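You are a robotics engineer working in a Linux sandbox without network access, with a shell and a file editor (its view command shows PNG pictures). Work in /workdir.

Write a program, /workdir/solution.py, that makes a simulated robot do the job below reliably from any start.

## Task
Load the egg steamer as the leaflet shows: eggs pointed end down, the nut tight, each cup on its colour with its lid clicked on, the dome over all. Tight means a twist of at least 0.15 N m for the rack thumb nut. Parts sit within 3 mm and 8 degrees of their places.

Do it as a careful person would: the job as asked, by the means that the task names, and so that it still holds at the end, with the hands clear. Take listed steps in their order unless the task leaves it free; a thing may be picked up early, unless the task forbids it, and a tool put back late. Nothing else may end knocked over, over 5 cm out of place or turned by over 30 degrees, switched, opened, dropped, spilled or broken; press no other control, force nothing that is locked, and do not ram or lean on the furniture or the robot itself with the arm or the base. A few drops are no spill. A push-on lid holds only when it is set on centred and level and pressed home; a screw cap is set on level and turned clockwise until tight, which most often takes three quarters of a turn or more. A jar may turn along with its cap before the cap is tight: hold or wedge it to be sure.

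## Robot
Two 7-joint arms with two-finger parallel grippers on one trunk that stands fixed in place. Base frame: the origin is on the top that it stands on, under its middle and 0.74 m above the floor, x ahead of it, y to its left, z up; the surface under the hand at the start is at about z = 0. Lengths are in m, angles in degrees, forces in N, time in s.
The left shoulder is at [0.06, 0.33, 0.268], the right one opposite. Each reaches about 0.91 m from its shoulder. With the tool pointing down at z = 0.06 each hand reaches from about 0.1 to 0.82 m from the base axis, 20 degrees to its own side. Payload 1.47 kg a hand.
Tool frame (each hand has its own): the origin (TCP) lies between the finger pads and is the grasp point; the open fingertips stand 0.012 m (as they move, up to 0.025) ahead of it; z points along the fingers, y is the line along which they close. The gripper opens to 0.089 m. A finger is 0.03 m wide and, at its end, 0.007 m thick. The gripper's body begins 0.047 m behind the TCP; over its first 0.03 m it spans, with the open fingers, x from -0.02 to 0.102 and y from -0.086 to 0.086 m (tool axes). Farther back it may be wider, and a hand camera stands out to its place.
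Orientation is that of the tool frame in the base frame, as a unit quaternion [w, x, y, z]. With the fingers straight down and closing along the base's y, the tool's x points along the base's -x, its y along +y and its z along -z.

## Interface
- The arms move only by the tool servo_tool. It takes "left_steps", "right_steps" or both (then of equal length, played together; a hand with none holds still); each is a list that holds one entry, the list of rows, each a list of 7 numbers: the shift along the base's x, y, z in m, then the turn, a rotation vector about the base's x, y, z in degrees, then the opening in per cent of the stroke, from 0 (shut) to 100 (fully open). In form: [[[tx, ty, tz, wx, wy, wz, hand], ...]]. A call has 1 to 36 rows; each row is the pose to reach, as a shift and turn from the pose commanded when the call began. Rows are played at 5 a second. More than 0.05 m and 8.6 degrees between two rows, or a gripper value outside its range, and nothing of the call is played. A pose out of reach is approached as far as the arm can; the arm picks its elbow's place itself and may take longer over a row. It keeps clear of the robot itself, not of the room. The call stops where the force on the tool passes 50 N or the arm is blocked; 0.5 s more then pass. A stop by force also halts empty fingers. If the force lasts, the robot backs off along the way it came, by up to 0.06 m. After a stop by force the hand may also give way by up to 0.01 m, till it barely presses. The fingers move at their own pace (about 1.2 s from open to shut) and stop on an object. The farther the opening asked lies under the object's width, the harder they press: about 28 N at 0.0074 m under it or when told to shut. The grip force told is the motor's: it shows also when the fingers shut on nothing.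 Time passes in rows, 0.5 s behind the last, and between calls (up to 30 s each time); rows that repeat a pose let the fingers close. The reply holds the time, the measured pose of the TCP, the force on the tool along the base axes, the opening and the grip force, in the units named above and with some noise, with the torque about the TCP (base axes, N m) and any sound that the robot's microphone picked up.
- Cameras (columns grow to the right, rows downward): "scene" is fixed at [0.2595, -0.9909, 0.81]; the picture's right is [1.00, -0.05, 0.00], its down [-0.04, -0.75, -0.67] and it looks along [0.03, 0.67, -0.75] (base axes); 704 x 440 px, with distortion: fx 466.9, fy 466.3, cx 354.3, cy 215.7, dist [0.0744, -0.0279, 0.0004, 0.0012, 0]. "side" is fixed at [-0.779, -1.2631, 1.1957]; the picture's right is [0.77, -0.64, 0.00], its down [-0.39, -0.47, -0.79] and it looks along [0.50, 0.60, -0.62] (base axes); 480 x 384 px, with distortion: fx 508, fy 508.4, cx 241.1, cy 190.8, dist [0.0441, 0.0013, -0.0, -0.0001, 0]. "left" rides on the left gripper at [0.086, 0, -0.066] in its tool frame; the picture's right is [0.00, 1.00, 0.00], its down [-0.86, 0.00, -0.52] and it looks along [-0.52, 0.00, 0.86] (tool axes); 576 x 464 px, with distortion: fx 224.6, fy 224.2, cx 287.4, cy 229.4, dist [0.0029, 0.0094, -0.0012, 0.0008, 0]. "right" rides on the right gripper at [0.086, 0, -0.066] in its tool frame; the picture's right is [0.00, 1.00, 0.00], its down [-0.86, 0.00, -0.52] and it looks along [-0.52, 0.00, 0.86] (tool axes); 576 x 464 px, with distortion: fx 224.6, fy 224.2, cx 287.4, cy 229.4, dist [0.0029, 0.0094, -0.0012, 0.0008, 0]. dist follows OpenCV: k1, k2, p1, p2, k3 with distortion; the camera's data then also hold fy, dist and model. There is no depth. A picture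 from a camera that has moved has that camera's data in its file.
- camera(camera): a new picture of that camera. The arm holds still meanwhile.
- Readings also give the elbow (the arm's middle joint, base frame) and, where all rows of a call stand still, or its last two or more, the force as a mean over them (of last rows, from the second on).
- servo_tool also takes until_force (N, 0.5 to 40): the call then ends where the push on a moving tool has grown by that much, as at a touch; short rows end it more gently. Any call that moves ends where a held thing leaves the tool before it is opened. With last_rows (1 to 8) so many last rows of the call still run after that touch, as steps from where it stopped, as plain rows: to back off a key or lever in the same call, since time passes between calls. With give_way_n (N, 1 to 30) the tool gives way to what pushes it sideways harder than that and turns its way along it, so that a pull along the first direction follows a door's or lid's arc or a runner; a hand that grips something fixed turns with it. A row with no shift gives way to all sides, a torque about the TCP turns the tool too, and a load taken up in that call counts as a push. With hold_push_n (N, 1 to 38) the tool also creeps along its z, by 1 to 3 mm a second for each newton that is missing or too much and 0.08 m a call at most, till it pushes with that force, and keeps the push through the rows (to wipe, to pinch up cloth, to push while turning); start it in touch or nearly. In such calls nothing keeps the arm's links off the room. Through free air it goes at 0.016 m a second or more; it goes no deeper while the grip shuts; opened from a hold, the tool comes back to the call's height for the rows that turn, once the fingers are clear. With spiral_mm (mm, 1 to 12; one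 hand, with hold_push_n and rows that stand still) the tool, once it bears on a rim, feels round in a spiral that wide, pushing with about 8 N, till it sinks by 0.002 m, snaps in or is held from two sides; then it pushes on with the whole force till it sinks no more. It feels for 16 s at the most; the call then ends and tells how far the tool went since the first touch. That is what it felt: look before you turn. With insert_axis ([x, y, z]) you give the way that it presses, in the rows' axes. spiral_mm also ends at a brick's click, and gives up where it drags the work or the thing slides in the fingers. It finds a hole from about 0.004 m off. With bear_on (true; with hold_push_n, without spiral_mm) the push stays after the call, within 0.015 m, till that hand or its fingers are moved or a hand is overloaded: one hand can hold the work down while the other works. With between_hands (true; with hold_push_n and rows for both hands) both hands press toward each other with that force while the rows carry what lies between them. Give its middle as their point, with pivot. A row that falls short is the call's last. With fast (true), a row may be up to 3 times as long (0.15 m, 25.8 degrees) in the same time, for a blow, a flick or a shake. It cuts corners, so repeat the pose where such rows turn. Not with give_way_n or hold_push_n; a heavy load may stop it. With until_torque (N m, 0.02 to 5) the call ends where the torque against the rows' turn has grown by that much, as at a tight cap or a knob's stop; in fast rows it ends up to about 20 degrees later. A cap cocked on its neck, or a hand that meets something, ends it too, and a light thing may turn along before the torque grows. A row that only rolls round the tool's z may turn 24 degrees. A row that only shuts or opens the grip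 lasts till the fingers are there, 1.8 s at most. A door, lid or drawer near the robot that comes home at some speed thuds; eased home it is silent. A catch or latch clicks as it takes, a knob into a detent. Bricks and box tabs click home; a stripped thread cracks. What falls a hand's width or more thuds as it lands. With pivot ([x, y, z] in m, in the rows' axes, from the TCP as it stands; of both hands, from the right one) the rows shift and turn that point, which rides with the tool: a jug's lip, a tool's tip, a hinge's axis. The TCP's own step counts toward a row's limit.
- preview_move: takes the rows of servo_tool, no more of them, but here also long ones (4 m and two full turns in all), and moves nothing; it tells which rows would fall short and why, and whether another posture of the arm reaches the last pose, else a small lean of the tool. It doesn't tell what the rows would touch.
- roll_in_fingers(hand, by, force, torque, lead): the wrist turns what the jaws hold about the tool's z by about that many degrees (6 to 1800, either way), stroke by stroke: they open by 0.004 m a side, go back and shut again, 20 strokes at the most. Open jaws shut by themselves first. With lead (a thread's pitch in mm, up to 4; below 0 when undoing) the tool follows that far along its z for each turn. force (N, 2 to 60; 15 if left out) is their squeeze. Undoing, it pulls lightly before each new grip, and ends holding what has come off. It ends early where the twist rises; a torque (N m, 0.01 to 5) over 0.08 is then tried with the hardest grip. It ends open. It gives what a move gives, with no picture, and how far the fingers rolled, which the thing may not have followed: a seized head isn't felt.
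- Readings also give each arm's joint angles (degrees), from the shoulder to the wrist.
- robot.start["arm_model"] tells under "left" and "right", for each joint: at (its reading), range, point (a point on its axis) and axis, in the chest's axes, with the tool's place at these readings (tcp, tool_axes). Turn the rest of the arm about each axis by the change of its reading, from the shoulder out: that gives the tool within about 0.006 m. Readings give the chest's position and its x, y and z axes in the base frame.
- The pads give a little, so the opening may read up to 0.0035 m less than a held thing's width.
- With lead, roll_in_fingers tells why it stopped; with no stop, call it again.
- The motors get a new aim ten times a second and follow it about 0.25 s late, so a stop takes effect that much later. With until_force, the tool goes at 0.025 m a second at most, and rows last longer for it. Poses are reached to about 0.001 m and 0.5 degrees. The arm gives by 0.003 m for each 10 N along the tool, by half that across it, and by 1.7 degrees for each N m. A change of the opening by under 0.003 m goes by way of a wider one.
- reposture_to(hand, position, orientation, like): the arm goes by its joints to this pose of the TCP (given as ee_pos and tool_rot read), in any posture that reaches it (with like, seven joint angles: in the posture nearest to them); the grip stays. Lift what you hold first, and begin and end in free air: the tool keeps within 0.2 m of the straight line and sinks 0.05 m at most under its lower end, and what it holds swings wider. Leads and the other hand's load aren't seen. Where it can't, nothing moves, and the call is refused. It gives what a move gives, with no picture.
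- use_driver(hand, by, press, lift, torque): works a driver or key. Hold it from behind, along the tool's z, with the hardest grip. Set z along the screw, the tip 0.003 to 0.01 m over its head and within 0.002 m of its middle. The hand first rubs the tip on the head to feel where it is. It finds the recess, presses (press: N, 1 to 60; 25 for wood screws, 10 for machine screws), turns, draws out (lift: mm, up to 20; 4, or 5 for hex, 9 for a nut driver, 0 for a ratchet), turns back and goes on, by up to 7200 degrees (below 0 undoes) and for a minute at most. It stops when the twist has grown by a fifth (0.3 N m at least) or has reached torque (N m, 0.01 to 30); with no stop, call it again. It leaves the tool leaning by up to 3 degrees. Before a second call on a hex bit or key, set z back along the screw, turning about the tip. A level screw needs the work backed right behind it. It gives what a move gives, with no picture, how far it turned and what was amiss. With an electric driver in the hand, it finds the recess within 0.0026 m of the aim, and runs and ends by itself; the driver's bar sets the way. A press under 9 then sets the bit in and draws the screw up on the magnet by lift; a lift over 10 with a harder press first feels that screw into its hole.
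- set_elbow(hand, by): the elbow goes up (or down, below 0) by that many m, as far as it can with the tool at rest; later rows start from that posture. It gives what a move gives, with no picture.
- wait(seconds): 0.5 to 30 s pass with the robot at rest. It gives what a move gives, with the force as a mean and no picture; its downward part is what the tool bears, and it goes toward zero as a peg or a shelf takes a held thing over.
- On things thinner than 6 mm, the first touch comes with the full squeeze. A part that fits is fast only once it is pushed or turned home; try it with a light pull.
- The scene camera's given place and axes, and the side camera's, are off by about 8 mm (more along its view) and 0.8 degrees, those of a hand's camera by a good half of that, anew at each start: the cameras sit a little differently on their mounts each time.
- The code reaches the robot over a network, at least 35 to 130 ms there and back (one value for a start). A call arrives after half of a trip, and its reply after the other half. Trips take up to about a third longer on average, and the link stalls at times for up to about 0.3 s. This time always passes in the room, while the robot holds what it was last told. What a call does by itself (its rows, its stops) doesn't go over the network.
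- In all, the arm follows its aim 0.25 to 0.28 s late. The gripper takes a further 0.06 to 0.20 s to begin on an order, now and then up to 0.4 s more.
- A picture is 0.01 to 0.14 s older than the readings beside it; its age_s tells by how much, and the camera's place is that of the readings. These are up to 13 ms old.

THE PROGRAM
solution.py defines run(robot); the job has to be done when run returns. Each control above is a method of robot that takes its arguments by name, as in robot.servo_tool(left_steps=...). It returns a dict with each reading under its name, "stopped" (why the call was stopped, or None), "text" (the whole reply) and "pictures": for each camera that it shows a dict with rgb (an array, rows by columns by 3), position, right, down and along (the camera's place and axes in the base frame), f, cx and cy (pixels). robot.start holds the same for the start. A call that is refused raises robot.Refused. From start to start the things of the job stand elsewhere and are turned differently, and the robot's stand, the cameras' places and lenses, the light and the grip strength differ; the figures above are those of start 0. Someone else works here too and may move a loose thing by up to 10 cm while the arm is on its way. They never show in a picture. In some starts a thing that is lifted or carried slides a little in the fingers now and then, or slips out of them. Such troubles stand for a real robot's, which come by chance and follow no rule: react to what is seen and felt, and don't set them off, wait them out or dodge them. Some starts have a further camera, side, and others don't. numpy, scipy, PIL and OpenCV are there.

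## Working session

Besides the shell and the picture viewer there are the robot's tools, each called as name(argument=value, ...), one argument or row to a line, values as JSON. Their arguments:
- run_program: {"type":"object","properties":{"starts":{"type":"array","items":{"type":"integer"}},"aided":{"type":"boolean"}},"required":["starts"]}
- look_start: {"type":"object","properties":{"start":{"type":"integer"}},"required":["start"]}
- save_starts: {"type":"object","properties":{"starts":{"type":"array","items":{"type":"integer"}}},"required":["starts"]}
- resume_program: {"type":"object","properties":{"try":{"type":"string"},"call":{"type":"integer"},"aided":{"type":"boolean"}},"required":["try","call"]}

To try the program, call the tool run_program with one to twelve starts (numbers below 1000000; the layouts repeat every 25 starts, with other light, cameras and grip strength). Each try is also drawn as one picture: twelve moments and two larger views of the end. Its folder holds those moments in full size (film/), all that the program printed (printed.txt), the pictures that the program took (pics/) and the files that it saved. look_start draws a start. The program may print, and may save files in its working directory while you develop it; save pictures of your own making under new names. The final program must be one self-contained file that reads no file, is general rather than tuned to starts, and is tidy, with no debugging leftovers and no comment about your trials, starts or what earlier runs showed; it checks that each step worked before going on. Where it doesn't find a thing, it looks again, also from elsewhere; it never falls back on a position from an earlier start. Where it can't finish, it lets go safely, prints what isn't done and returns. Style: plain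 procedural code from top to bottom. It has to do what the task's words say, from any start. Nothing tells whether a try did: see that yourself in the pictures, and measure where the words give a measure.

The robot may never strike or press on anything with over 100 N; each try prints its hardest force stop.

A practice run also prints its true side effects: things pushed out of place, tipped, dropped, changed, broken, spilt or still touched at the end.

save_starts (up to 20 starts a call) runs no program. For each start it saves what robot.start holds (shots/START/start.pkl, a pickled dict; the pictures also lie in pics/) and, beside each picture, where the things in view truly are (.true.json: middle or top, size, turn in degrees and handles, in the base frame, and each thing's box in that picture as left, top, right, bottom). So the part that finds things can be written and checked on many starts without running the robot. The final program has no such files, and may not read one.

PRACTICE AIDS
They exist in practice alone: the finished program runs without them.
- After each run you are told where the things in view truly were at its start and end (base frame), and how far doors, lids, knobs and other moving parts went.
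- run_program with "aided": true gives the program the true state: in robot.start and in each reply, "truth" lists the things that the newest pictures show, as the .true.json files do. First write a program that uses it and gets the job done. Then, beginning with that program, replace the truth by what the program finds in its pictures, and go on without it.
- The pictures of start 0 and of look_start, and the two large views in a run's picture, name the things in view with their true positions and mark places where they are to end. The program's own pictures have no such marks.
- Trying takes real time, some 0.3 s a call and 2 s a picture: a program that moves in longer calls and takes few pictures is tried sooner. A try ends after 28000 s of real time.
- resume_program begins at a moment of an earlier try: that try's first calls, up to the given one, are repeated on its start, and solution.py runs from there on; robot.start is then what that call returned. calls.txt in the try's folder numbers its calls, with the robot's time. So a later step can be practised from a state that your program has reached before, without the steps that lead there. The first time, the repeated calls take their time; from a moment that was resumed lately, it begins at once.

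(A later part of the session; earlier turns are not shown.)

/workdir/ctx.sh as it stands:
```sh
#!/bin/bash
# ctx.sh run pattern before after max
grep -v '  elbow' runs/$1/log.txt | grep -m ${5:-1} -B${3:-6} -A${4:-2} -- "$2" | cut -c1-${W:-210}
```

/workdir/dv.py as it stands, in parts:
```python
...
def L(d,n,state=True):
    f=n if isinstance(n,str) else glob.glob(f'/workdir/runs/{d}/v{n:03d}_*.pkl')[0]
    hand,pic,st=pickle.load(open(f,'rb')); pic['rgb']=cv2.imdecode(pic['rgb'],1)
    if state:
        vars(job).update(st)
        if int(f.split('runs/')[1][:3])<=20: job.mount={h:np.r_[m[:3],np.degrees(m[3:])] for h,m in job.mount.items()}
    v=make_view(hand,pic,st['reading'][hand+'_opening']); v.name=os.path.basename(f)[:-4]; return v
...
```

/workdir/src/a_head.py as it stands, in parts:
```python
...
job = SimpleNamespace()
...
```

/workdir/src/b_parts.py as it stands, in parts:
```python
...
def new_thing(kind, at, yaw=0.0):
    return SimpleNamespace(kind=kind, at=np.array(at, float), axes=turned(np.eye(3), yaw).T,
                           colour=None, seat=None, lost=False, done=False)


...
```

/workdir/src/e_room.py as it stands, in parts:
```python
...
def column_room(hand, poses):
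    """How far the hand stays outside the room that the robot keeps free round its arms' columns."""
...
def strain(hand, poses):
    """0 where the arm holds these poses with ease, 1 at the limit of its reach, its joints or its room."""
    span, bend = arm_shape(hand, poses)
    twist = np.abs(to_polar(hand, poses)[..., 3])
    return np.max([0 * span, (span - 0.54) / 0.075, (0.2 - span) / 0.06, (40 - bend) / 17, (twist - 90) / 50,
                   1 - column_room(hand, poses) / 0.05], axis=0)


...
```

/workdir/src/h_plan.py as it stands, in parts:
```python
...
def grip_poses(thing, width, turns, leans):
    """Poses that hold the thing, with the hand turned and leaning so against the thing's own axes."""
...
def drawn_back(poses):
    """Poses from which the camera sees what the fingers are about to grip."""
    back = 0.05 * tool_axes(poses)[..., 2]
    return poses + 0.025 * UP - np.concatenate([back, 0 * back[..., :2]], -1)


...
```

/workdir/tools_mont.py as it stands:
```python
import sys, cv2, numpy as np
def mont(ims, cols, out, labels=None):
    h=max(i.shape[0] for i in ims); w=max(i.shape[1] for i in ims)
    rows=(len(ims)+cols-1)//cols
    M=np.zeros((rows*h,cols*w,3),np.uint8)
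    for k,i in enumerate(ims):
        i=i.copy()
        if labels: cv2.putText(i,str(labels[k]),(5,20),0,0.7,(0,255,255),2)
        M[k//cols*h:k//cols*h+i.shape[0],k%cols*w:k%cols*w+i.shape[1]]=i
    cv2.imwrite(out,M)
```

run_program(
  starts=[1,3,8,12],
  aided=true,
)

```text
start 1: the program ran to its end; ended at 1271 s after 477 calls; force stops 0; side effects: none; picture: runs/021_start1/film.png
truly, at the start (base frame, m): egg steamer base middle [0.266, -0.212, 0.039], turned -65.0 degrees; egg rack middle [0.387, 0.045, 0.01], turned -79.0 degrees; brown egg middle [0.169, 0.109, 0.032], turned -97.0 degrees; brown egg middle [0.162, 0.051, 0.032], turned -97.0 degrees; brown egg middle [0.155, -0.006, 0.032], turned -97.0 degrees; brown egg middle [0.226, 0.102, 0.032], turned -97.0 degrees; brown egg middle [0.219, 0.044, 0.032], turned -97.0 degrees; brown egg middle [0.212, -0.013, 0.032], turned -97.0 degrees; tier post middle [0.238, 0.202, 0.041], turned -100.0 degrees; cup rack middle [0.399, 0.259, 0.01], turned -134.0 degrees; green egg bite cup middle [0.209, -0.377, 0.015], turned -101.0 degrees; orange egg bite cup middle [0.192, -0.468, 0.015], turned -70.0 degrees; green egg bite cup middle [0.339, -0.38, 0.015], turned -93.0 degrees; orange egg bite cup middle [0.318, -0.462, 0.015], turned -81.0 degrees; steamer dome middle [0.494, -0.361, 0.075], turned -97.0 degrees; rack thumb nut middle [0.14, 0.214, 0.009], turned -121.0 degrees
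truly, at the end (base frame, m): egg steamer base middle [0.266, -0.212, 0.039], turned -65.0 degrees; egg rack middle [0.266, -0.212, 0.05], turned -65.0 degrees; brown egg middle [0.288, -0.26, 0.072], turned -150.0 degrees; brown egg middle [0.243, -0.165, 0.072], turned -180.0 degrees; brown egg middle [0.297, -0.168, 0.072], turned 156.0 degrees; brown egg middle [0.236, -0.255, 0.072], turned -108.0 degrees; brown egg middle [0.213, -0.206, 0.072], turned -54.0 degrees; brown egg middle [0.319, -0.217, 0.072], turned -114.0 degrees; tier post middle [0.266, -0.212, 0.101], turned 114.0 degrees; cup rack middle [0.266, -0.212, 0.118], turned -66.0 degrees; green egg bite cup middle [0.312, -0.23, 0.127], turned -133.0 degrees; orange egg bite cup middle [0.282, -0.167, 0.127], turned 7.0 degrees; green egg bite cup middle [0.219, -0.195, 0.127], turned -15.0 degrees; orange egg bite cup middle [0.248, -0.257, 0.127], turned -23.0 degrees; steamer dome middle [0.266, -0.212, 0.121], turned -156.0 degrees; rack thumb nut middle [0.266, -0.212, 0.137], turned 33.0 degrees
nut: the arm fell short of its aim
letting go: the arm fell short of its aim
nut: the arm fell short of its aim
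letting go: the arm fell short of its aim
nut: the arm fell short of its aim
The steamer is loaded.

start 3: the program ran to its end; ended at 1354 s after 512 calls; force stops 0; side effects: none; picture: runs/021_start3/film.png
truly, at the start (base frame, m): egg steamer base middle [0.228, -0.247, 0.039], turned -90.0 degrees; egg rack middle [0.345, -0.026, 0.01], turned -84.0 degrees; brown egg middle [0.133, 0.063, 0.032], turned -94.0 degrees; brown egg middle [0.129, 0.005, 0.032], turned -94.0 degrees; brown egg middle [0.125, -0.052, 0.032], turned -94.0 degrees; brown egg middle [0.191, 0.059, 0.032], turned -94.0 degrees; brown egg middle [0.187, 0.001, 0.032], turned -94.0 degrees; brown egg middle [0.183, -0.057, 0.032], turned -94.0 degrees; tier post middle [0.066, 0.096, 0.041], turned -76.0 degrees; cup rack middle [0.342, 0.214, 0.01], turned -81.0 degrees; green egg bite cup middle [0.17, -0.424, 0.015], turned -102.0 degrees; orange egg bite cup middle [0.063, -0.427, 0.015], turned -120.0 degrees; green egg bite cup middle [0.25, -0.405, 0.015], turned -100.0 degrees; orange egg bite cup middle [0.162, -0.517, 0.015], turned -113.0 degrees; steamer dome middle [0.391, -0.478, 0.075], turned -79.0 degrees; rack thumb nut middle [0.044, 0.207, 0.009], turned -90.0 degrees
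truly, at the end (base frame, m): egg steamer base middle [0.228, -0.247, 0.039], turned -90.0 degrees; egg rack middle [0.227, -0.246, 0.05], turned -90.0 degrees; brown egg middle [0.18, -0.219, 0.072], turned -169.0 degrees; brown egg middle [0.226, -0.194, 0.072], turned -117.0 degrees; brown egg middle [0.274, -0.221, 0.072], turned 140.0 degrees; brown egg middle [0.182, -0.273, 0.072], turned -112.0 degrees; brown egg middle [0.228, -0.3, 0.072], turned -135.0 degrees; brown egg middle [0.274, -0.273, 0.072], turned -142.0 degrees; tier post middle [0.227, -0.247, 0.101], turned -89.0 degrees; cup rack middle [0.228, -0.247, 0.118], turned -90.0 degrees; green egg bite cup middle [0.192, -0.212, 0.127], turned 43.0 degrees; orange egg bite cup middle [0.263, -0.211, 0.127], turned -28.0 degrees; green egg bite cup middle [0.263, -0.282, 0.127], turned -33.0 degrees; orange egg bite cup middle [0.194, -0.281, 0.127], turned -17.0 degrees; steamer dome middle [0.229, -0.247, 0.121], turned -73.0 degrees; rack thumb nut middle [0.227, -0.247, 0.137], turned 8.0 degrees
cup rack: it slipped out of the fingers
letting go: stopped in row 1 (right hand): the held thing left the tool; the commanded pose is now the measured one
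cup rack: it is not where it was seen last
The steamer is loaded.

start 8: the program ran to its end; ended at 1353 s after 513 calls; force stops 0; side effects: none; picture: runs/021_start8/film.png
truly, at the start (base frame, m): egg steamer base middle [0.236, -0.256, 0.039], turned -104.0 degrees; egg rack middle [0.288, -0.023, 0.01], turned -79.0 degrees; brown egg middle [0.095, 0.076, 0.032], turned -92.0 degrees; brown egg middle [0.093, 0.018, 0.032], turned -92.0 degrees; brown egg middle [0.091, -0.04, 0.032], turned -92.0 degrees; brown egg middle [0.153, 0.074, 0.032], turned -92.0 degrees; brown egg middle [0.151, 0.016, 0.032], turned -92.0 degrees; brown egg middle [0.149, -0.042, 0.032], turned -92.0 degrees; tier post middle [0.115, 0.159, 0.041], turned -53.0 degrees; cup rack middle [0.354, 0.224, 0.01], turned -125.0 degrees; green egg bite cup middle [0.083, -0.421, 0.015], turned -63.0 degrees; orange egg bite cup middle [0.121, -0.498, 0.015], turned -114.0 degrees; green egg bite cup middle [0.196, -0.416, 0.015], turned -79.0 degrees; orange egg bite cup middle [0.23, -0.483, 0.015], turned -88.0 degrees; steamer dome middle [0.373, -0.526, 0.075], turned -88.0 degrees; rack thumb nut middle [0.093, 0.206, 0.009], turned -105.0 degrees
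truly, at the end (base frame, m): egg steamer base middle [0.236, -0.256, 0.039], turned -104.0 degrees; egg rack middle [0.236, -0.256, 0.05], turned -104.0 degrees; brown egg middle [0.225, -0.307, 0.072], turned -148.0 degrees; brown egg middle [0.274, -0.292, 0.072], turned -153.0 degrees; brown egg middle [0.287, -0.24, 0.072], turned -5.0 degrees; brown egg middle [0.186, -0.27, 0.072], turned -106.0 degrees; brown egg middle [0.249, -0.205, 0.072], turned -142.0 degrees; tier post middle [0.236, -0.256, 0.101], turned 77.0 degrees; cup rack middle [0.236, -0.256, 0.118], turned -105.0 degrees; green egg bite cup middle [0.26, -0.298, 0.127], turned -62.0 degrees; orange egg bite cup middle [0.194, -0.281, 0.127], turned -38.0 degrees; green egg bite cup middle [0.21, -0.214, 0.127], turned 9.0 degrees; orange egg bite cup middle [0.278, -0.231, 0.127], turned 41.0 degrees; steamer dome middle [0.236, -0.257, 0.121], turned -86.0 degrees; rack thumb nut middle [0.236, -0.256, 0.137], turned -22.0 degrees; cup lid middle [0.278, -0.231, 0.141], turned 122.0 degrees
lid: it is not where it was seen last
The steamer is loaded.

start 12: the program ran to its end; ended at 1187 s after 441 calls; force stops 0; side effects: none; picture: runs/021_start12/film.png
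truly, at the start (base frame, m): egg steamer base middle [0.301, -0.259, 0.039], turned -101.0 degrees; egg rack middle [0.379, -0.029, 0.01], turned -87.0 degrees; brown egg middle [0.168, 0.047, 0.032], turned -112.0 degrees; brown egg middle [0.146, -0.007, 0.032], turned -112.0 degrees; brown egg middle [0.124, -0.06, 0.032], turned -112.0 degrees; brown egg middle [0.221, 0.026, 0.032], turned -112.0 degrees; brown egg middle [0.2, -0.028, 0.032], turned -112.0 degrees; brown egg middle [0.178, -0.082, 0.032], turned -112.0 degrees; tier post middle [0.187, 0.156, 0.041], turned -90.0 degrees; cup rack middle [0.397, 0.192, 0.01], turned -120.0 degrees; green egg bite cup middle [0.203, -0.423, 0.015], turned -93.0 degrees; orange egg bite cup middle [0.111, -0.421, 0.015], turned -61.0 degrees; green egg bite cup middle [0.312, -0.439, 0.015], turned -73.0 degrees; orange egg bite cup middle [0.182, -0.503, 0.015], turned -111.0 degrees; steamer dome middle [0.445, -0.502, 0.075], turned -88.0 degrees; rack thumb nut middle [0.242, 0.229, 0.009], turned -85.0 degrees
truly, at the end (base frame, m): egg steamer base middle [0.301, -0.258, 0.039], turned -101.0 degrees; egg rack middle [0.301, -0.258, 0.05], turned -101.0 degrees; brown egg middle [0.251, -0.275, 0.072], turned 154.0 degrees; brown egg middle [0.291, -0.31, 0.072], turned 87.0 degrees; brown egg middle [0.341, -0.293, 0.072], turned 117.0 degrees; brown egg middle [0.261, -0.223, 0.072], turned -93.0 degrees; brown egg middle [0.312, -0.206, 0.072], turned -165.0 degrees; brown egg middle [0.351, -0.241, 0.072], turned -51.0 degrees; tier post middle [0.301, -0.259, 0.101], turned -102.0 degrees; cup rack middle [0.301, -0.259, 0.118], turned -103.0 degrees; green egg bite cup middle [0.275, -0.219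, 0.127], turned -125.0 degrees; orange egg bite cup middle [0.342, -0.233, 0.127], turned -8.0 degrees; green egg bite cup middle [0.327, -0.301, 0.127], turned -50.0 degrees; orange egg bite cup middle [0.26, -0.285, 0.127], turned -63.0 degrees; steamer dome middle [0.302, -0.259, 0.121], turned -154.0 degrees; rack thumb nut middle [0.301, -0.259, 0.137], turned -172.0 degrees
The steamer is loaded.
```

```bash
cd /workdir; W=330 ./ctx.sh 021_start1 '!!' 4 3 3; echo ------; W=260 ./ctx.sh 021_start3 '!!' 3 12 3; echo -----; ./ctx.sh 021_start8 '!!' 3 10 2
```

```text
540    on_seat cup rack True [-0.1, -0.0, 0.4] tilt0.2 terr[-0.0, -0.5, 0.6] tilt0 yaw0.3
540 PLAN nut right lean 15 w 0.0256 take 324 leave 6 cost 1.1 [139.2, 214.2, 0.0] call 227
549    servo_tool right [0.1637, 0.1948, 0.1643] [0.0, 0.0, -0.2]  ['right hand out of reach, approached as far as the arm can: row 30 (row 30: the arm would meet the other arm; short by 0.009 m and ']
550    servo_tool right [0.1637, 0.1947, 0.1644] [-1.0, -1.1, 0.1]  ['right hand out of reach, approached as far as the arm can: row 1 (row 1: the arm would meet the other arm; short by 0.014 m and 4.']
550 !! play Trouble the arm fell short of its aim
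550    servo_tool right [0.1637, 0.1948, 0.1667] [0.1, -0.2, -0.1]  ['right hand out of reach, approached as far as the arm can: row 2 (row 2: the arm would meet the other arm; short by 0.005 m and 0.']
550 !! play Trouble the arm fell short of its aim
550 PLAN nut left lean 25 w 0.0256 take 306 leave 90 cost 1.4 [139.2, 214.2, 0.0] call 230
552    servo_tool right [0.1636, 0.1947, 0.1666] [0.3, -0.2, 0.3]  ['right hand out of reach, approached as far as the arm can: row 1 (row 1: the arm would meet the other arm; short by 0.007 m and 0.']
552 !! play Trouble the arm fell short of its aim
552    servo_tool right [0.1636, 0.1947, 0.1666] [0.5, 0.2, 0.0]  ['right hand out of reach, approached as far as the arm can: row 1 (row 1: the arm would meet the other arm; short by 0.004 m and 0.']
552 !! play Trouble the arm fell short of its aim
552 PLAN nut right lean 25 w 0.0256 take 330 leave 180 cost 1.9 [139.2, 214.2, 0.0] call 232
------
543 look 50 pick_up right call 237
543    sight cup rack m0.86 s0.77 d [-0.4, -0.2, 0.0] terr[-0.1, -0.2, 0.0] tilt0 yaw0.1
545    fingers 0.006999999999999999 0.0259 24.1
547 !! play Trouble it slipped out of the fingers
548    servo_tool right [0.3441, 0.2136, 0.0626] [0.0, 0.2, 0.0]  ['stopped in row 1 (right hand): the held thing left the tool; the commanded pose is now the measured one']
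548 !! play Trouble stopped in row 1 (right hand): the held thing left the tool; the commanded pose is now the measured one
551 look 51 look_at right call 242
558 look 52 look_at right call 245
568 look 53 look_at right call 248
568 askew cup rack 3 2 m0.79 tilt0 [342.8, 216.2, 0.0] terr[-0.2, 0.2, 0.0] tilt0 yaw0.0
568 PLAN cup rack right lean 0 w 0.019 take 0 leave 0 cost 1.1 [342.8, 216.2, 0.0] call 248
578 look 54 pick_up right call 250
578    sight cup rack m0.84 s0.90 d [0.1, -0.3, 0.0] terr[-0.0, -0.1, 0.0] tilt0 yaw-0.0
584 look 55 pick_up right call 253
584    sight cup rack m0.02 s0.77 d [-0.0, -0.4, 0.0] terr[-46.1, 73.5, 0.0] tilt0 yaw-3.4
584 !! pick_up Trouble it is not where it was seen last
589 look 56 look_at right call 256
595 look 57 look_at right call 258
605 look 58 look_at right call 261
605 askew cup rack 3 2 m0.82 tilt0 [388.9, 142.3, 0.0] terr[-0.1, 0.3, 0.0] tilt0 yaw0.0
605 PLAN cup rack right lean 10 w 0.019 take 0 leave 180 cost 1.7 [388.9, 142.3, 0.0] call 261
619 look 59 pick_up right call 263
619    sight cup rack m0.86 s0.91 d [-0.1, 0.1, 0.0] terr[-0.2, 0.4, 0.0] tilt0 yaw0.0
627 look 60 pick_up right call 269
627    sight cup rack m0.89 s0.80 d [-0.0, -0.2, 0.0] terr[-0.2, 0.1, 0.0] tilt0 yaw0.1
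628    fingers 0.0 0.0193 24.2
643 look 61 set_down right call 275
643    held cup rack m0.91 d [-0.0, 0.1, 0.3] tilt0.3 terr[0.3, 0.2, 0.6] tilt0 yaw0.5
-----
1207    sight lid m0.86 s1.00 d [0.8, 1.4, 0.0] 
1213 look 88 pick_up right call 458
1213    sight lid m0.05 s0.96 d [0.3, 0.9, 0.0] 
1213 !! pick_up Trouble it is not where it was seen last
1218 look 89 look_at right call 461
1225 look 90 look_at right call 464
1236 look 91 look_at right call 467
1236 askew lid 3 5 m0.79 tilt0 [52.2, -533.0, 0.0] 
1236 PLAN lid right lean 15 w 0.053 take 234 leave 180 cost 0.6 [52.2, -533.0, 0.0] call 467
1247 look 92 pick_up right call 469
1247    sight lid m0.82 s1.00 d [1.2, -0.2, 0.0] 
1254 look 93 pick_up right call 474
1254    sight lid m0.68 s0.96 d [0.9, 1.1, 0.0] 
1256    fingers 0.047 0.0535 15.8
```

View /workdir/runs/021_start1/film.png

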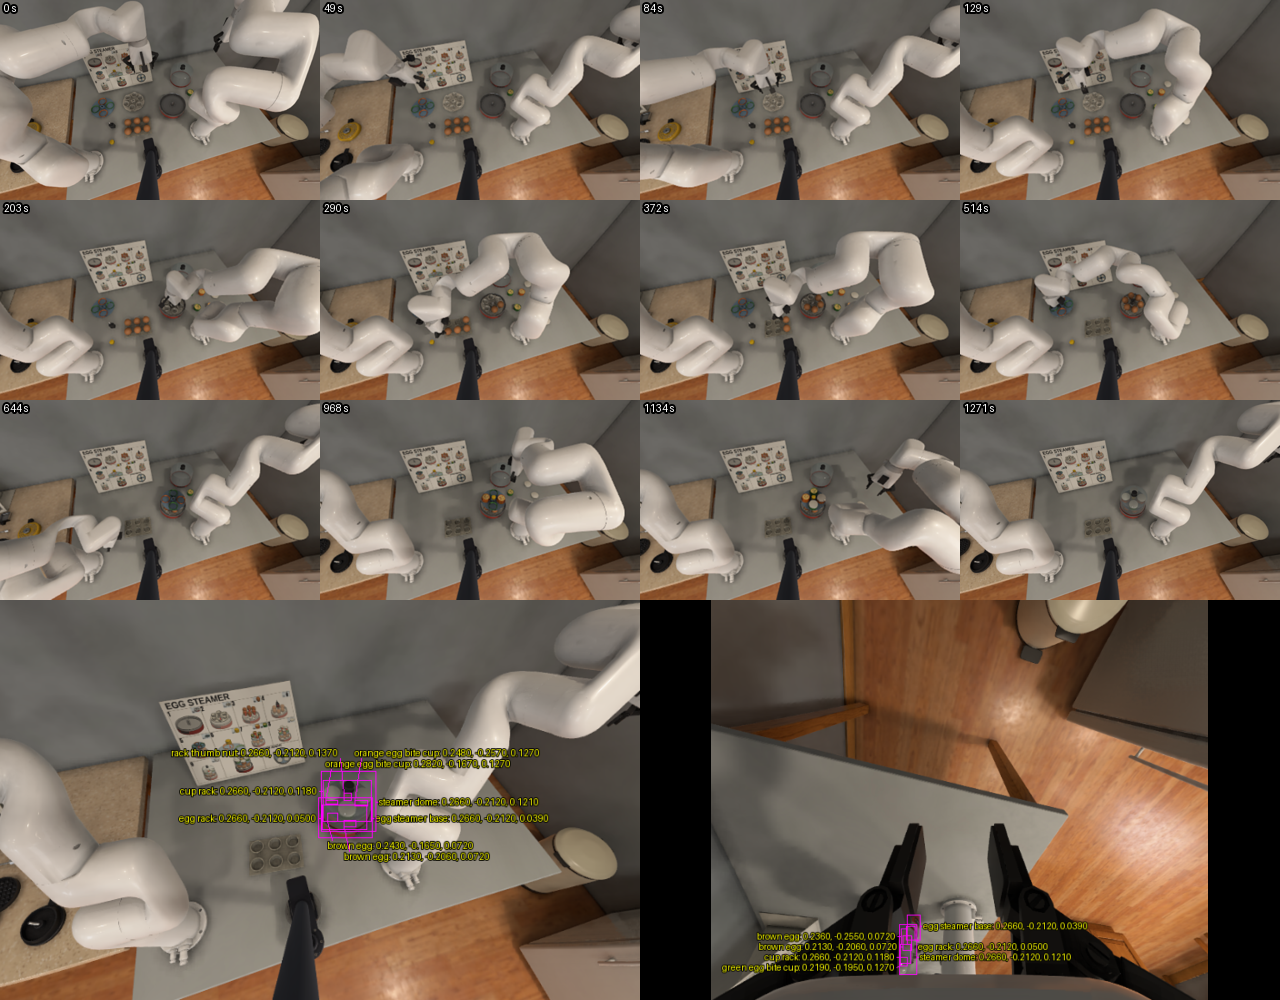

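```bash
cd /workdir && grep -A26 'PLAN nut right lean 15' runs/021_start1/log.txt | cut -c1-230 | tail -18; sed -n 226,236p runs/021_start1/calls.txt | cut -c1-400; OMP_NUM_THREADS=1 python3 - <<'E'
from dv import *
F=sorted(glob.glob('runs/021_start1/v*.pkl'))
for f in F[47:53]:
    v=L('',f); r=job.reading; print(v.name,v.hand,r['left_joint angles'],r['left_elbow'],r['left_ee_pos'],r['right_joint angles'])
nut=new_thing('nut',[.1392,.2142,0]); p=drawn_back(grip_poses(nut,.0256,324.,15.)); print(p,column_room('right',p),strain('right',p))
E
```

```text
552    servo_tool right [0.1636, 0.1947, 0.1666] [0.5, 0.2, 0.0]  ['right hand out of reach, approached as far as the arm can: row 1 (row 1: the arm would meet the other arm; short by 0.004 m and 0.']
552 !! play Trouble the arm fell short of its aim
552 PLAN nut right lean 25 w 0.0256 take 330 leave 180 cost 1.9 [139.2, 214.2, 0.0] call 232
556    elbow right ([0.2234, -0.2261, 0.497], [19.7, 33.7, 56.2, 117.2, -5.1, 38.0, 103.8]) [0.1466, -0.199, 0.5209] [46.9, 22.3, 26.7, 116.4, 22.5, 40.5, 84.7]
556 look 53 pick_up right call 235
556    sight nut m0.93 s1.00 d [1.0, -0.3, 0.0] terr[0.3, -0.2, 0.0] tilt0
563 look 54 pick_up right call 241
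563    sight nut m0.93 s1.00 d [-0.2, 0.4, 0.0] terr[0.1, 0.2, 0.0] tilt0
565    fingers 0.006600000000000002 0.0262 22.3
571    servo_tool right [0.1443, 0.2115, 0.139] [-0.6, -0.4, 0.4]  ['right hand out of reach, approached as far as the arm can: row 16 (row 16: the arm would meet the other arm; short by 0.008 m and ']
572    servo_tool right [0.1442, 0.2114, 0.1387] [0.0, 0.4, 0.2]  ['right hand out of reach, approached as far as the arm can: row 1 (row 1: the arm would meet the other arm; short by 0.005 m and 0.']
572 !! play Trouble the arm fell short of its aim
580    servo_tool right [0.1443, 0.2118, 0.0313] [-0.3, -0.2, 0.5] TOUCH []
581    fingers 0.033600000000000005 0.0331 0.1
612 look 55 look_at left call 256
624    elbow left ([-0.1547, 0.2737, 0.4636], [-5.6, -55.7, 41.8, 152.8, 33.4, 87.2, -5.9]) [-0.0766, 0.4015, 0.5219] [32.3, -41.4, 11.8, 155.2, 12.1, 75.3, 18.0]
626 look 56 look_at left call 262
633    elbow left ([-0.1414, 0.3613, 0.4825], [14.6, -53.0, 25.0, 159.8, 20.8, 71.6, 70.6]) [-0.1095, 0.4142, 0.4988] [29.8, -49.4, 12.0, 160.5, 9.8, 68.3, 81.1]
226 540.4 s servo_tool
227 540.4 s camera
228 548.7 s servo_tool
229 549.5 s servo_tool
230 550.4 s servo_tool
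231 551.5 s servo_tool
232 552.3 s servo_tool
233 554.4 s servo_tool
234 555.7 s set_elbow
235 555.8 s camera
236 559.1 s servo_tool
v047_set_down right [-28.1, 16.2, -21.2, 77.4, 5.9, 87.5, -4.3] [0.1655, 0.4095, 0.5356] [0.4481, 0.7191, 0.3502] [12.0, -49.3, 18.0, 163.7, 14.1, 64.8, 82.5]
v048_check_seated right [-28.1, 16.2, -21.2, 77.4, 5.9, 87.5, -4.3] [0.1655, 0.4095, 0.5356] [0.4481, 0.7191, 0.3502] [11.7, -49.3, 16.8, 163.8, 14.9, 65.0, 80.8]
v049_pick_up right [-28.1, 16.2, -21.2, 77.4, 5.9, 87.5, -4.3] [0.1655, 0.4095, 0.5356] [0.4481, 0.7191, 0.3502] [40.4, 41.9, 27.7, 83.5, -26.6, 50.8, 29.5]
v050_pick_up right [-28.1, 16.2, -21.2, 77.4, 5.9, 87.5, -4.3] [0.1649, 0.4103, 0.5387] [0.4481, 0.7191, 0.3502] [42.7, 49.6, 24.2, 82.5, -29.5, 44.0, 31.7]
v051_set_down right [-28.1, 16.2, -21.2, 77.4, 5.9, 87.5, -4.3] [0.1649, 0.4103, 0.5387] [0.4481, 0.719, 0.3502] [16.5, -48.6, 3.5, 160.0, 13.2, 70.2, -101.2]
v052_check_seated right [-28.1, 16.2, -21.2, 77.4, 5.9, 87.5, -4.3] [0.1649, 0.4103, 0.5387] [0.4482, 0.719, 0.3502] [17.4, -48.7, 2.7, 160.0, 12.5, 70.4, -101.1]
[  0.152    0.2049   0.1037 -36.      15.    ] 0.02080743964647143 0.5838512070705715
```

```bash
cd /workdir && ls tmp | head -80; ls runs/019_start3 runs/020_start3; head -c 600 runs/020_start3/printed.txt; tail -40 runs/020_start3/solution.py
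```

```text
X.pkl
a.txt
b.txt
known10.pkl
known11.pkl
known15.pkl
known2.pkl
known3.pkl
known4.pkl
known5.pkl
known6.pkl
known7.pkl
known8.pkl
known9.pkl
m.png
m0.png
m1.png
m2.png
mounts.pkl
near.pkl
p0.txt
p1.txt
seated_018_start1.pkl
seated_018_start7.pkl
set.pkl
src_018
tiera.pkl
tierb.pkl
w0.pkl
runs/019_start3:
calls.txt
film
film.png
pics
prev.pkl
printed.txt
solution.py

runs/020_start3:
calls.txt
film
film.png
pics
prev.pkl
printed.txt
solution.py
right [0.35, -75, 0.32, 0, 0] [0.0095, -0.2615, 0.5541] [-59.1, -26.0, -12.6, 126.1, -5.7, 79.4, 5.6]
right [0.48, -100, 0.32, 0, 0] [0.0505, -0.3825, 0.5597] [-69.5, 0.4, -30.9, 101.3, 0.3, 78.2, -0.5]
left [0.45, -65, 0.3, 0, 0] [0.0635, 0.3056, 0.566] [48.7, -5.9, 15.6, 111.3, 1.3, 74.4, -1.2]
{'stopped': None, 'text': 'left hand would fall short: row 9, 10, 11, 12, 13, 14, 15 (row 9: the arm would meet the other arm; short by 0.008 m and 1.0 degrees; no clear posture reaches the last pose from here)', 'left hand would fall short': 'row 9, 10, 11, 12, 13, 14, 15 (row 9: the arm would meet t        attempt("parking", park, hand)
    print("Not done: " + ", ".join(steps) if steps else "The steamer is loaded.")
import pickle,time
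def prev(hand,poses):
    at, axes = tool_frame(hand)
    turns = Rotation.from_matrix(tool_axes(poses) @ axes.T).as_rotvec(degrees=True)
    rows = np.column_stack([poses[:, :3] - at, turns, np.full(len(poses), 60)])
    try: r=job.robot.preview_move(**{hand+'_steps':[rows.tolist()]})
    except job.robot.Refused as e: return 'REFUSED '+str(e)
    if not hasattr(job,'shown'): job.shown=1; print({k:v for k,v in r.items() if k not in('pictures','truth')})
    return r['text']
def goto(hand,polar):
    s=to_polar(hand,pose_of(hand)); P=leg(hand,s,np.array(polar,float))
    if len(P): play(hand,P)
    raise_elbow(hand)
    print(hand,polar,job.reading[hand+'_elbow'],job.reading[hand+'_joint angles'])

def run(robot):
    begin(robot); R=[]
    goto('right',[.35,-75,.32,0,0])
    ds=np.arange(.26,.115,-.01)
    for hd in (-100,-125,-150):
      goto('right',[.48,hd,.32,0,0])
      if hd==-100: goto('left',[.45,-65,.3,0,0])
      for z in (.1,.16,.21):
        for b in (10,25,45):
          for tw,lean in ((0,0),(-90,0),(90,0),(90,15),(-90,-15)):
                xy=SHOULDER['right']+toward(b)*ds[:,None]
                P=np.column_stack([xy[:,:2],np.full(len(ds),z),bearing(xy-SHOULDER['left'])+tw,np.full(len(ds),lean)])
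                R.append((hd,z,b,tw,lean,P,prev('left',P)))
    goto('left',[.48,40,.32,0,0]); goto('right',[.35,-75,.32,0,0]); goto('right',[.45,60,.3,0,0])
    for hd in (40,70):
      goto('left',[.48,hd,.32,0,0])
      for z in (.03,.12):
        for b in (-35,-65,-95):
          for tw,lean in ((0,0),(-90,0),(90,0),(0,-15)):
                xy=SHOULDER['left']+toward(b)*ds[:,None]
                P=np.column_stack([xy[:,:2],np.full(len(ds),z),bearing(xy-SHOULDER['right'])+tw,np.full(len(ds),lean)])
                R.append((hd,z,b,tw,lean,P,prev('right',P)))
    pickle.dump(R,open('prev.pkl','wb'))
```

```bash
cd /workdir && grep -c 'out of reach' runs/021*/log.txt; grep -c elbow runs/021*/log.txt; grep reposture runs/0[12]*/log.txt | cut -c1-250 | head; for s in 1 3 8 12; do echo == $s; grep -E 'insert|fingers 0.0 |roll_in' runs/021_start$s/log.txt | cut -c1-200 | sed 's/  */ /g' | tr '\n' '|' ; echo; done
```

```text
runs/021_start1/log.txt:7
runs/021_start12/log.txt:0
runs/021_start3/log.txt:0
runs/021_start8/log.txt:0
runs/021_start1/log.txt:17
runs/021_start12/log.txt:10
runs/021_start3/log.txt:12
runs/021_start8/log.txt:14
runs/018_start1/log.txt:214    reposture_to right [0.1512, -0.6685, 0.3202] [0.5, -0.4, 0.3]  []
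runs/018_start4/log.txt:860    reposture_to right [0.1495, -0.6689, 0.3196] [-0.1, -1.2, 1.0]  []
runs/018_start8/log.txt:996    reposture_to right [0.1502, -0.6689, 0.32] [0.0, 0.1, -0.1]  []
== 1
184 fingers 0.0 0.0189 21.9|203 insert egg rack True [0.2, 0.4, 0.4] |241 insert egg True [0.0, 0.1, 0.8] |279 insert egg True [0.5, 0.4, -0.3] |319 insert egg True [0.2, -0.4, 0.7] |361 insert egg True [0.3, -0.5, 0.4] |400 insert egg True [0.4, -0.3, 0.3] |443 insert egg True [0.5, 0.2, 0.8] |465 fingers 0.0 0.0193 21.5|490 insert post True [-0.1, -0.5, 3.1] |512 fingers 0.0 0.0191 21.8|536 insert cup rack True [0.3, 0.1, 0.3] |671 insert nut True [0.4, -0.8, -1.2] |766 roll_in_fingers right [0.2648, -0.2116, 0.1601] [-0.2, 0.4, 0.8] ['fingers rolled: 1080.0', 'strokes: 7']|826 roll_in_fingers right [0.2645, -0.2105, 0.1579] [0.1, -0.8, -0.8] ['fingers rolled: 920.0', 'strokes: 6']|870 roll_in_fingers right [0.265, -0.211, 0.157] [-0.5, 0.0, -0.5] ['fingers rolled: 205.0', 'strokes: 5', 'stopped: the twist at the wrist rose to the torque asked for']|909 insert cup True [0.5, 0.2, 0.0] |953 insert cup True [1.0, 0.1, -2.1] |1002 insert cup True [0.3, 0.1, 0.6] |1040 insert cup True [0.2, -0.4, 0.2] |1081 insert lid True [0.8, -0.4, -0.3] heard: snap|1124 insert lid True [-0.3, 0.9, -0.3] heard: snap|1164 insert lid True [3.3, -0.2, -2.2] heard: snap|1210 insert lid True [2.5, 3.8, -3.2] heard: snap|1250 insert dome True [-0.1, 0.2, 0.7] |
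== 3
215 insert egg rack True [-0.1, 0.5, 0.2] |255 insert egg True [0.2, 0.4, -0.5] |303 insert egg True [-0.7, 0.1, -0.1] |344 insert egg True [0.7, -0.9, -0.1] |387 insert egg True [-1.0, -0.6, 0.3] |430 insert egg True [0.0, 0.2, 0.0] |476 insert egg True [0.2, -0.1, 0.0] |521 insert post True [0.2, 0.0, 0.2] |628 fingers 0.0 0.0193 24.2|651 insert cup rack True [1.0, 0.1, 0.2] |713 insert nut True [-0.2, -0.5, -0.0] |810 roll_in_fingers right [0.2273, -0.2465, 0.1596] [0.2, -0.1, -0.3] ['fingers rolled: 1050.0', 'strokes: 7']|871 roll_in_fingers right [0.2265, -0.2461, 0.1569] [0.3, 0.4, 0.5] ['fingers rolled: 900.0', 'strokes: 6']|906 roll_in_fingers right [0.2265, -0.2461, 0.1557] [0.3, 0.0, 0.4] ['fingers rolled: 240.0', 'strokes: 4', 'stopped: the twist at the wrist rose to the torque asked for']|956 insert cup True [-0.0, -0.2, -0.9] |1007 insert cup True [0.7, 0.4, -1.9] |1053 insert cup True [-1.2, 1.6, -0.5] |1102 insert cup True [1.3, 0.1, -0.4] |1148 insert lid True [-0.9, -0.2, -0.2] heard: snap|1198 insert lid True [-0.0, 1.5, -1.5] heard: snap|1242 insert lid True [4.3, -0.4, -2.3] heard: snap|1288 insert lid True [2.7, 3.6, -2.7] heard: snap|1333 insert dome True [0.5, -0.3, 0.6] |
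== 8
191 fingers 0.0 0.0187 22.8|214 insert egg rack True [0.4, -0.4, 0.6] |258 insert egg True [0.5, -0.4, 0.9] |304 insert egg True [0.2, 0.3, 1.1] |347 insert egg True [1.1, -0.2, 1.5] |393 insert egg True [-0.6, -0.2, 0.9] |436 insert egg True [-0.9, -0.3, -0.0] |479 insert egg True [-0.9, 0.8, 0.2] |503 fingers 0.0 0.0189 22.7|528 insert post True [0.5, 0.0, 2.9] |579 insert cup rack True [0.1, 0.4, 1.4] |642 insert nut True [-0.0, -0.7, -0.4] |741 roll_in_fingers right [0.2359, -0.2554, 0.1613] [-0.1, -0.3, 0.2] ['fingers rolled: 1070.0', 'strokes: 7']|803 roll_in_fingers right [0.2353, -0.2546, 0.1597] [0.1, 0.4, -0.4] ['fingers rolled: 880.0', 'strokes: 6']|838 roll_in_fingers right [0.2357, -0.255, 0.1585] [-0.2, 0.4, 0.1] ['fingers rolled: 239.0', 'strokes: 4', 'stopped: the twist at the wrist rose to the torque asked for']|887 insert cup True [-1.0, 0.2, 0.2] |936 insert cup True [0.2, 0.7, -1.9] |978 insert cup True [-0.2, 0.4, -0.1] |1028 insert cup True [-0.7, 1.2, 2.8] |1099 insert lid True [-0.7, -0.2, 0.3] heard: snap|1148 insert lid True [0.7, 1.2, -0.9] heard: snap|1195 insert lid True [4.4, -2.6, -1.7] heard: snap|1287 insert lid True [3.7, 2.5, -3.9] heard: snap|1332 insert dome True [-0.0, -0.2, 0.1] |
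== 12
183 fingers 0.0 0.0192 21.4|202 insert egg rack True [-0.2, 0.1, 0.3] |241 insert egg True [0.5, 0.1, 0.1] |280 insert egg True [-0.3, -0.0, 0.3] |323 insert egg True [0.4, -0.5, 0.2] |364 insert egg True [0.4, 0.4, -0.1] |408 insert egg True [0.6, 0.0, 0.2] |449 insert egg True [-0.2, -0.1, 0.3] |468 fingers 0.0 0.0188 20.3|491 insert post True [-0.1, 0.1, 0.3] |515 fingers 0.0 0.0192 21.2|540 insert cup rack True [0.8, -0.0, 0.4] |580 insert nut True [0.2, 0.4, 0.7] |657 roll_in_fingers right [0.3018, -0.2575, 0.1591] [-0.1, 0.3, 0.2] ['fingers rolled: 1080.0', 'strokes: 7']|717 roll_in_fingers right [0.3014, -0.2566, 0.1574] [-0.3, 0.7, 1.1] ['fingers rolled: 920.0', 'strokes: 6']|751 roll_in_fingers right [0.3006, -0.257, 0.1567] [0.4, -0.1, 0.0] ['fingers rolled: 191.0', 'strokes: 4', 'stopped: the twist at the wrist rose to the torque asked for']|794 insert cup True [0.0, -0.2, -1.2] |834 insert cup True [0.6, -0.3, -1.3] |873 insert cup True [-0.0, -0.2, 0.3] |916 insert cup True [0.4, 0.2, -0.7] |961 insert lid True [0.4, -0.6, -7.2] heard: snap|1001 insert lid True [1.1, 0.3, -0.3] heard: snap|1045 insert lid True [2.8, -1.0, -5.6] heard: snap|1089 insert lid True [4.3, 1.2, -3.3] heard: snap|1150 insert dome False [0.9, 2.6, 4.8] |1168 insert dome True [0.1, 0.0, 0.6] |
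```

```bash
cd /workdir && ls shots | tr '\n' ' '; python3 - <<'E'
import cv2,glob
from tools_mont import mont
ims=[];lab=[]
for s in range(25):
    f=glob.glob(f'shots/{s}/pics/*scene.png')
    if f: ims.append(cv2.resize(cv2.imread(f[0]),(384,240))); lab.append(s)
mont(ims,5,'tmp/m.png',lab)
E
```

```text
0 1 10 11 12 13 14 15 16 17 18 19 2 20 21 22 23 24 3 4 5 6 7 8 9 
```

View /workdir/tmp/m.png

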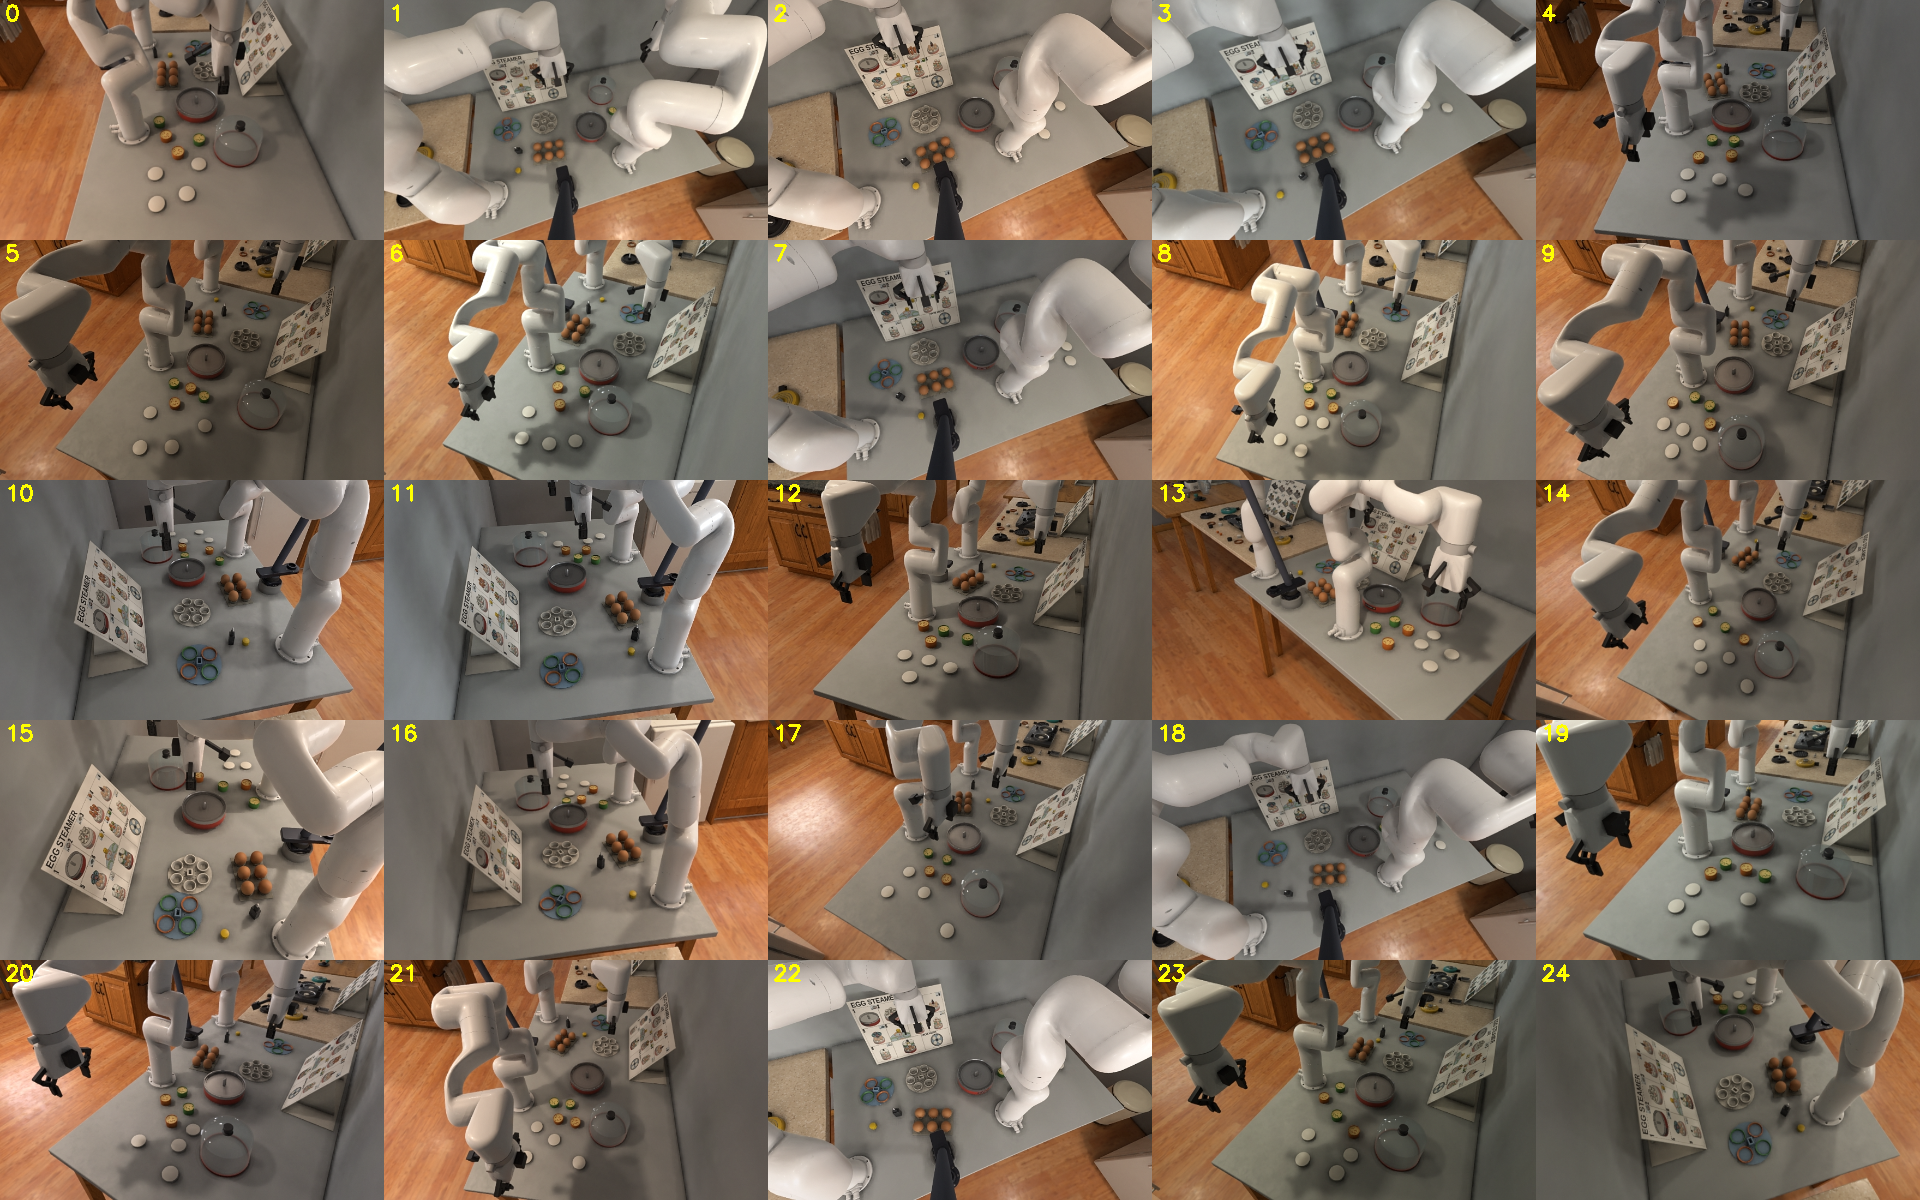

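```bash
cd /workdir && ./ctx.sh 021_start12 'insert dome False' 14 14; echo; ./ctx.sh 021_start8 '1028 *insert cup' 9 8; echo;  ./ctx.sh 021_start12 '961 *insert lid' 9 8; echo; ./ctx.sh 021_start3 '1242 *insert lid' 9 1
```

```text
1091    fingers 0.061 0.0612 0.2
1094 PLAN dome right lean 0 w 0.0316 take 0 leave 30 cost 0.0 [445.7, -502.1, 0.0] call 411
1098 look 87 pick_up right call 413
1098    sight dome m0.74 s1.00 d [-0.5, 0.1, 0.0] terr[0.2, 0.0, 0.0] tilt0
1103 look 88 pick_up right call 416
1103    sight dome m0.79 s0.95 d [-0.4, -0.0, 0.0] terr[-0.2, -0.0, 0.0] tilt0
1105    fingers 0.012600000000000004 0.0315 21.0
1119 look 89 set_down right call 423
1119    held dome m0.82 d [0.8, 1.2, -1.1] tilt0.6 terr[-0.1, 1.1, 2.3] tilt0
1119    track 8 m0.47 s0.43 [0.2, -0.2, 0.0] y-0.1 terr[0.3, -0.4, 0.0] tilt0 yaw0.5
1119    tier 11 m0.78 s1.00 tilt0.3 terr[0.1, -0.1, -0.0] tilt0 yaw0.6
1131    servo_tool right [0.3004, -0.2587, 0.2118] [-1.3, -0.5, -1.6] TOUCH []
1133    servo_tool right [0.3008, -0.2587, 0.208] [0.7, 0.7, -2.1] TOUCH []
1150    servo_tool right [0.3011, -0.2562, 0.2067] [-1.3, -0.4, 8.0]  ['the right tool went since the first touch: [0.0001, 0.0022, -0.0008]']
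1150    insert dome False [0.9, 2.6, 4.8] 
1157 look 90 set_down right call 433
1157    held dome m0.87 d [-1.2, 0.3, -4.4] tilt0.3 terr[0.1, -0.2, 1.1] tilt0
1157    track 8 m0.44 s0.42 [0.0, 0.0, 0.0] y0.0 terr[0.3, -0.4, 0.0] tilt0 yaw0.5
1157    tier 11 m0.78 s1.00 tilt0.2 terr[0.1, 0.1, -0.0] tilt0 yaw0.6
1168    servo_tool right [0.3013, -0.2587, 0.2068] [-1.0, 0.3, -2.7] TOUCH []
1168    insert dome True [0.1, 0.0, 0.6] 
1169    fingers 0.0396 0.0397 0.0
1175 look 91 check_seated right call 438
1175    track 8 m0.24 s0.42 [0.5, 1.0, 0.0] y-0.1 terr[0.8, 0.6, 0.0] tilt0 yaw0.4
1175    tier 11 m0.73 s1.00 tilt0.2 terr[-0.1, 0.0, -0.0] tilt0 yaw0.7
1175    fit dome m0.63 s0.51 [301.2, -258.5, 46.1] terr[-0.8, 0.5, 0.1] tilt0
1175    on_seat dome True [0.1, -0.0, 0.1] tilt0.3 terr[-0.8, 0.5, 0.1] tilt0
1175    on_seat dome True [0.1, -0.0, 0.1] tilt0.3 terr[-0.8, 0.5, 0.1] tilt0
1187 end

996    sight cup m0.74 s1.00 d [-0.4, 2.3, 0.0] terr[0.7, -0.1, 0.0] tilt0
1004 look 72 pick_up right call 371
1004    sight cup m0.75 s0.92 d [-0.9, 2.6, 0.0] terr[-0.3, 2.5, 0.0] tilt0
1006    fingers 0.041 0.0451 11.3
1020 look 73 set_down right call 377
1020    held cup m0.43 d [0.0, 0.5, 0.9] tilt1.3 terr[0.4, 0.2, 3.3] tilt4
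1020    track 8 m0.63 s0.59 [0.8, -2.1, 0.0] y-0.1 terr[0.9, -0.5, 0.0] tilt0 yaw0.7
1020    tier 6 m0.77 s0.77 tilt0.5 terr[0.5, -0.4, 0.0] tilt0 yaw0.5
1028    servo_tool right [0.2605, -0.304, 0.1526] [-1.2, -1.3, 0.3] TOUCH []
1028    insert cup True [-0.7, 1.2, 2.8] 
1029    fingers 0.0535 0.0535 0.1
1033 look 74 check_seated right call 384
1033    track 8 m0.66 s0.58 [0.3, -0.1, 0.0] y0.4 terr[1.2, -0.6, 0.0] tilt0 yaw1.2
1033    tier 7 m0.67 s0.84 tilt0.5 terr[-0.0, -0.6, -0.1] tilt0 yaw0.1
1033    fit cup m0.49 s0.76 [260.4, -299.3, 112.5] terr[0.4, -1.3, 0.5] tilt4
1039 look 75 look_at right call 386
1044 look 76 look_at right call 388
1056 look 77 look_at right call 392

937 look 76 pick_up right call 343
937    sight lid m0.74 s0.93 d [-0.5, 0.6, 0.0] 
938    fingers 0.047 0.0528 12.3
952 look 77 set_down right call 348
952    held lid m0.56 d [0.0, 0.1, 0.3] tilt0.7 
952    track 8 m0.50 s0.15 [-0.3, -0.1, 0.0] y0.2 terr[0.4, -0.2, 0.0] tilt0 yaw1.0
952    tier 7 m0.69 s1.00 tilt0.2 terr[0.3, -0.5, -0.1] tilt0 yaw0.1
952    fit cup m0.68 s0.58 [260.2, -283.7, 112.1] terr[0.2, 0.3, 0.1] tilt0
961    servo_tool right [0.2633, -0.2852, 0.1541] [-3.2, -1.2, 9.3]  ['heard: snap']
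961    insert lid True [0.4, -0.6, -7.2] heard: snap
963    fingers 0.061 0.0609 0.1
966 PLAN lid right lean 10 w 0.053 take 312 leave 42 cost 0.2 [302.6, -600.0, 0.0] call 354
973 look 78 pick_up right call 357
973    sight lid m0.88 s1.00 d [-0.3, -0.0, 0.0] 
979 look 79 pick_up right call 360
979    sight lid m0.75 s0.95 d [-0.4, 0.9, 0.0] 
980    fingers 0.047 0.0536 11.2
994 look 80 set_down right call 365

1219 look 92 pick_up right call 456
1219    sight lid m0.75 s0.96 d [-0.4, 0.2, 0.0] 
1221    fingers 0.047 0.0526 18.2
1234 look 93 set_down right call 461
1234    held lid m0.74 d [0.1, 0.0, 0.3] tilt0.2 
1234    track 8 m0.72 s0.51 [-0.2, 0.1, 0.0] y-0.4 terr[0.6, -0.5, 0.0] tilt0 yaw0.5
1234    tier 9 m0.91 s0.62 tilt0.4 terr[-0.4, 0.1, -0.0] tilt0 yaw0.5
1234    fit cup m0.92 s0.62 [261.2, -283.1, 112.0] terr[-0.8, -0.1, -0.0] tilt0
1242    servo_tool right [0.2666, -0.2848, 0.1593] [0.0, -0.6, 1.2] TOUCH ['heard: snap']
1242    insert lid True [4.3, -0.4, -2.3] heard: snap
1244    fingers 0.061 0.0608 0.1
```

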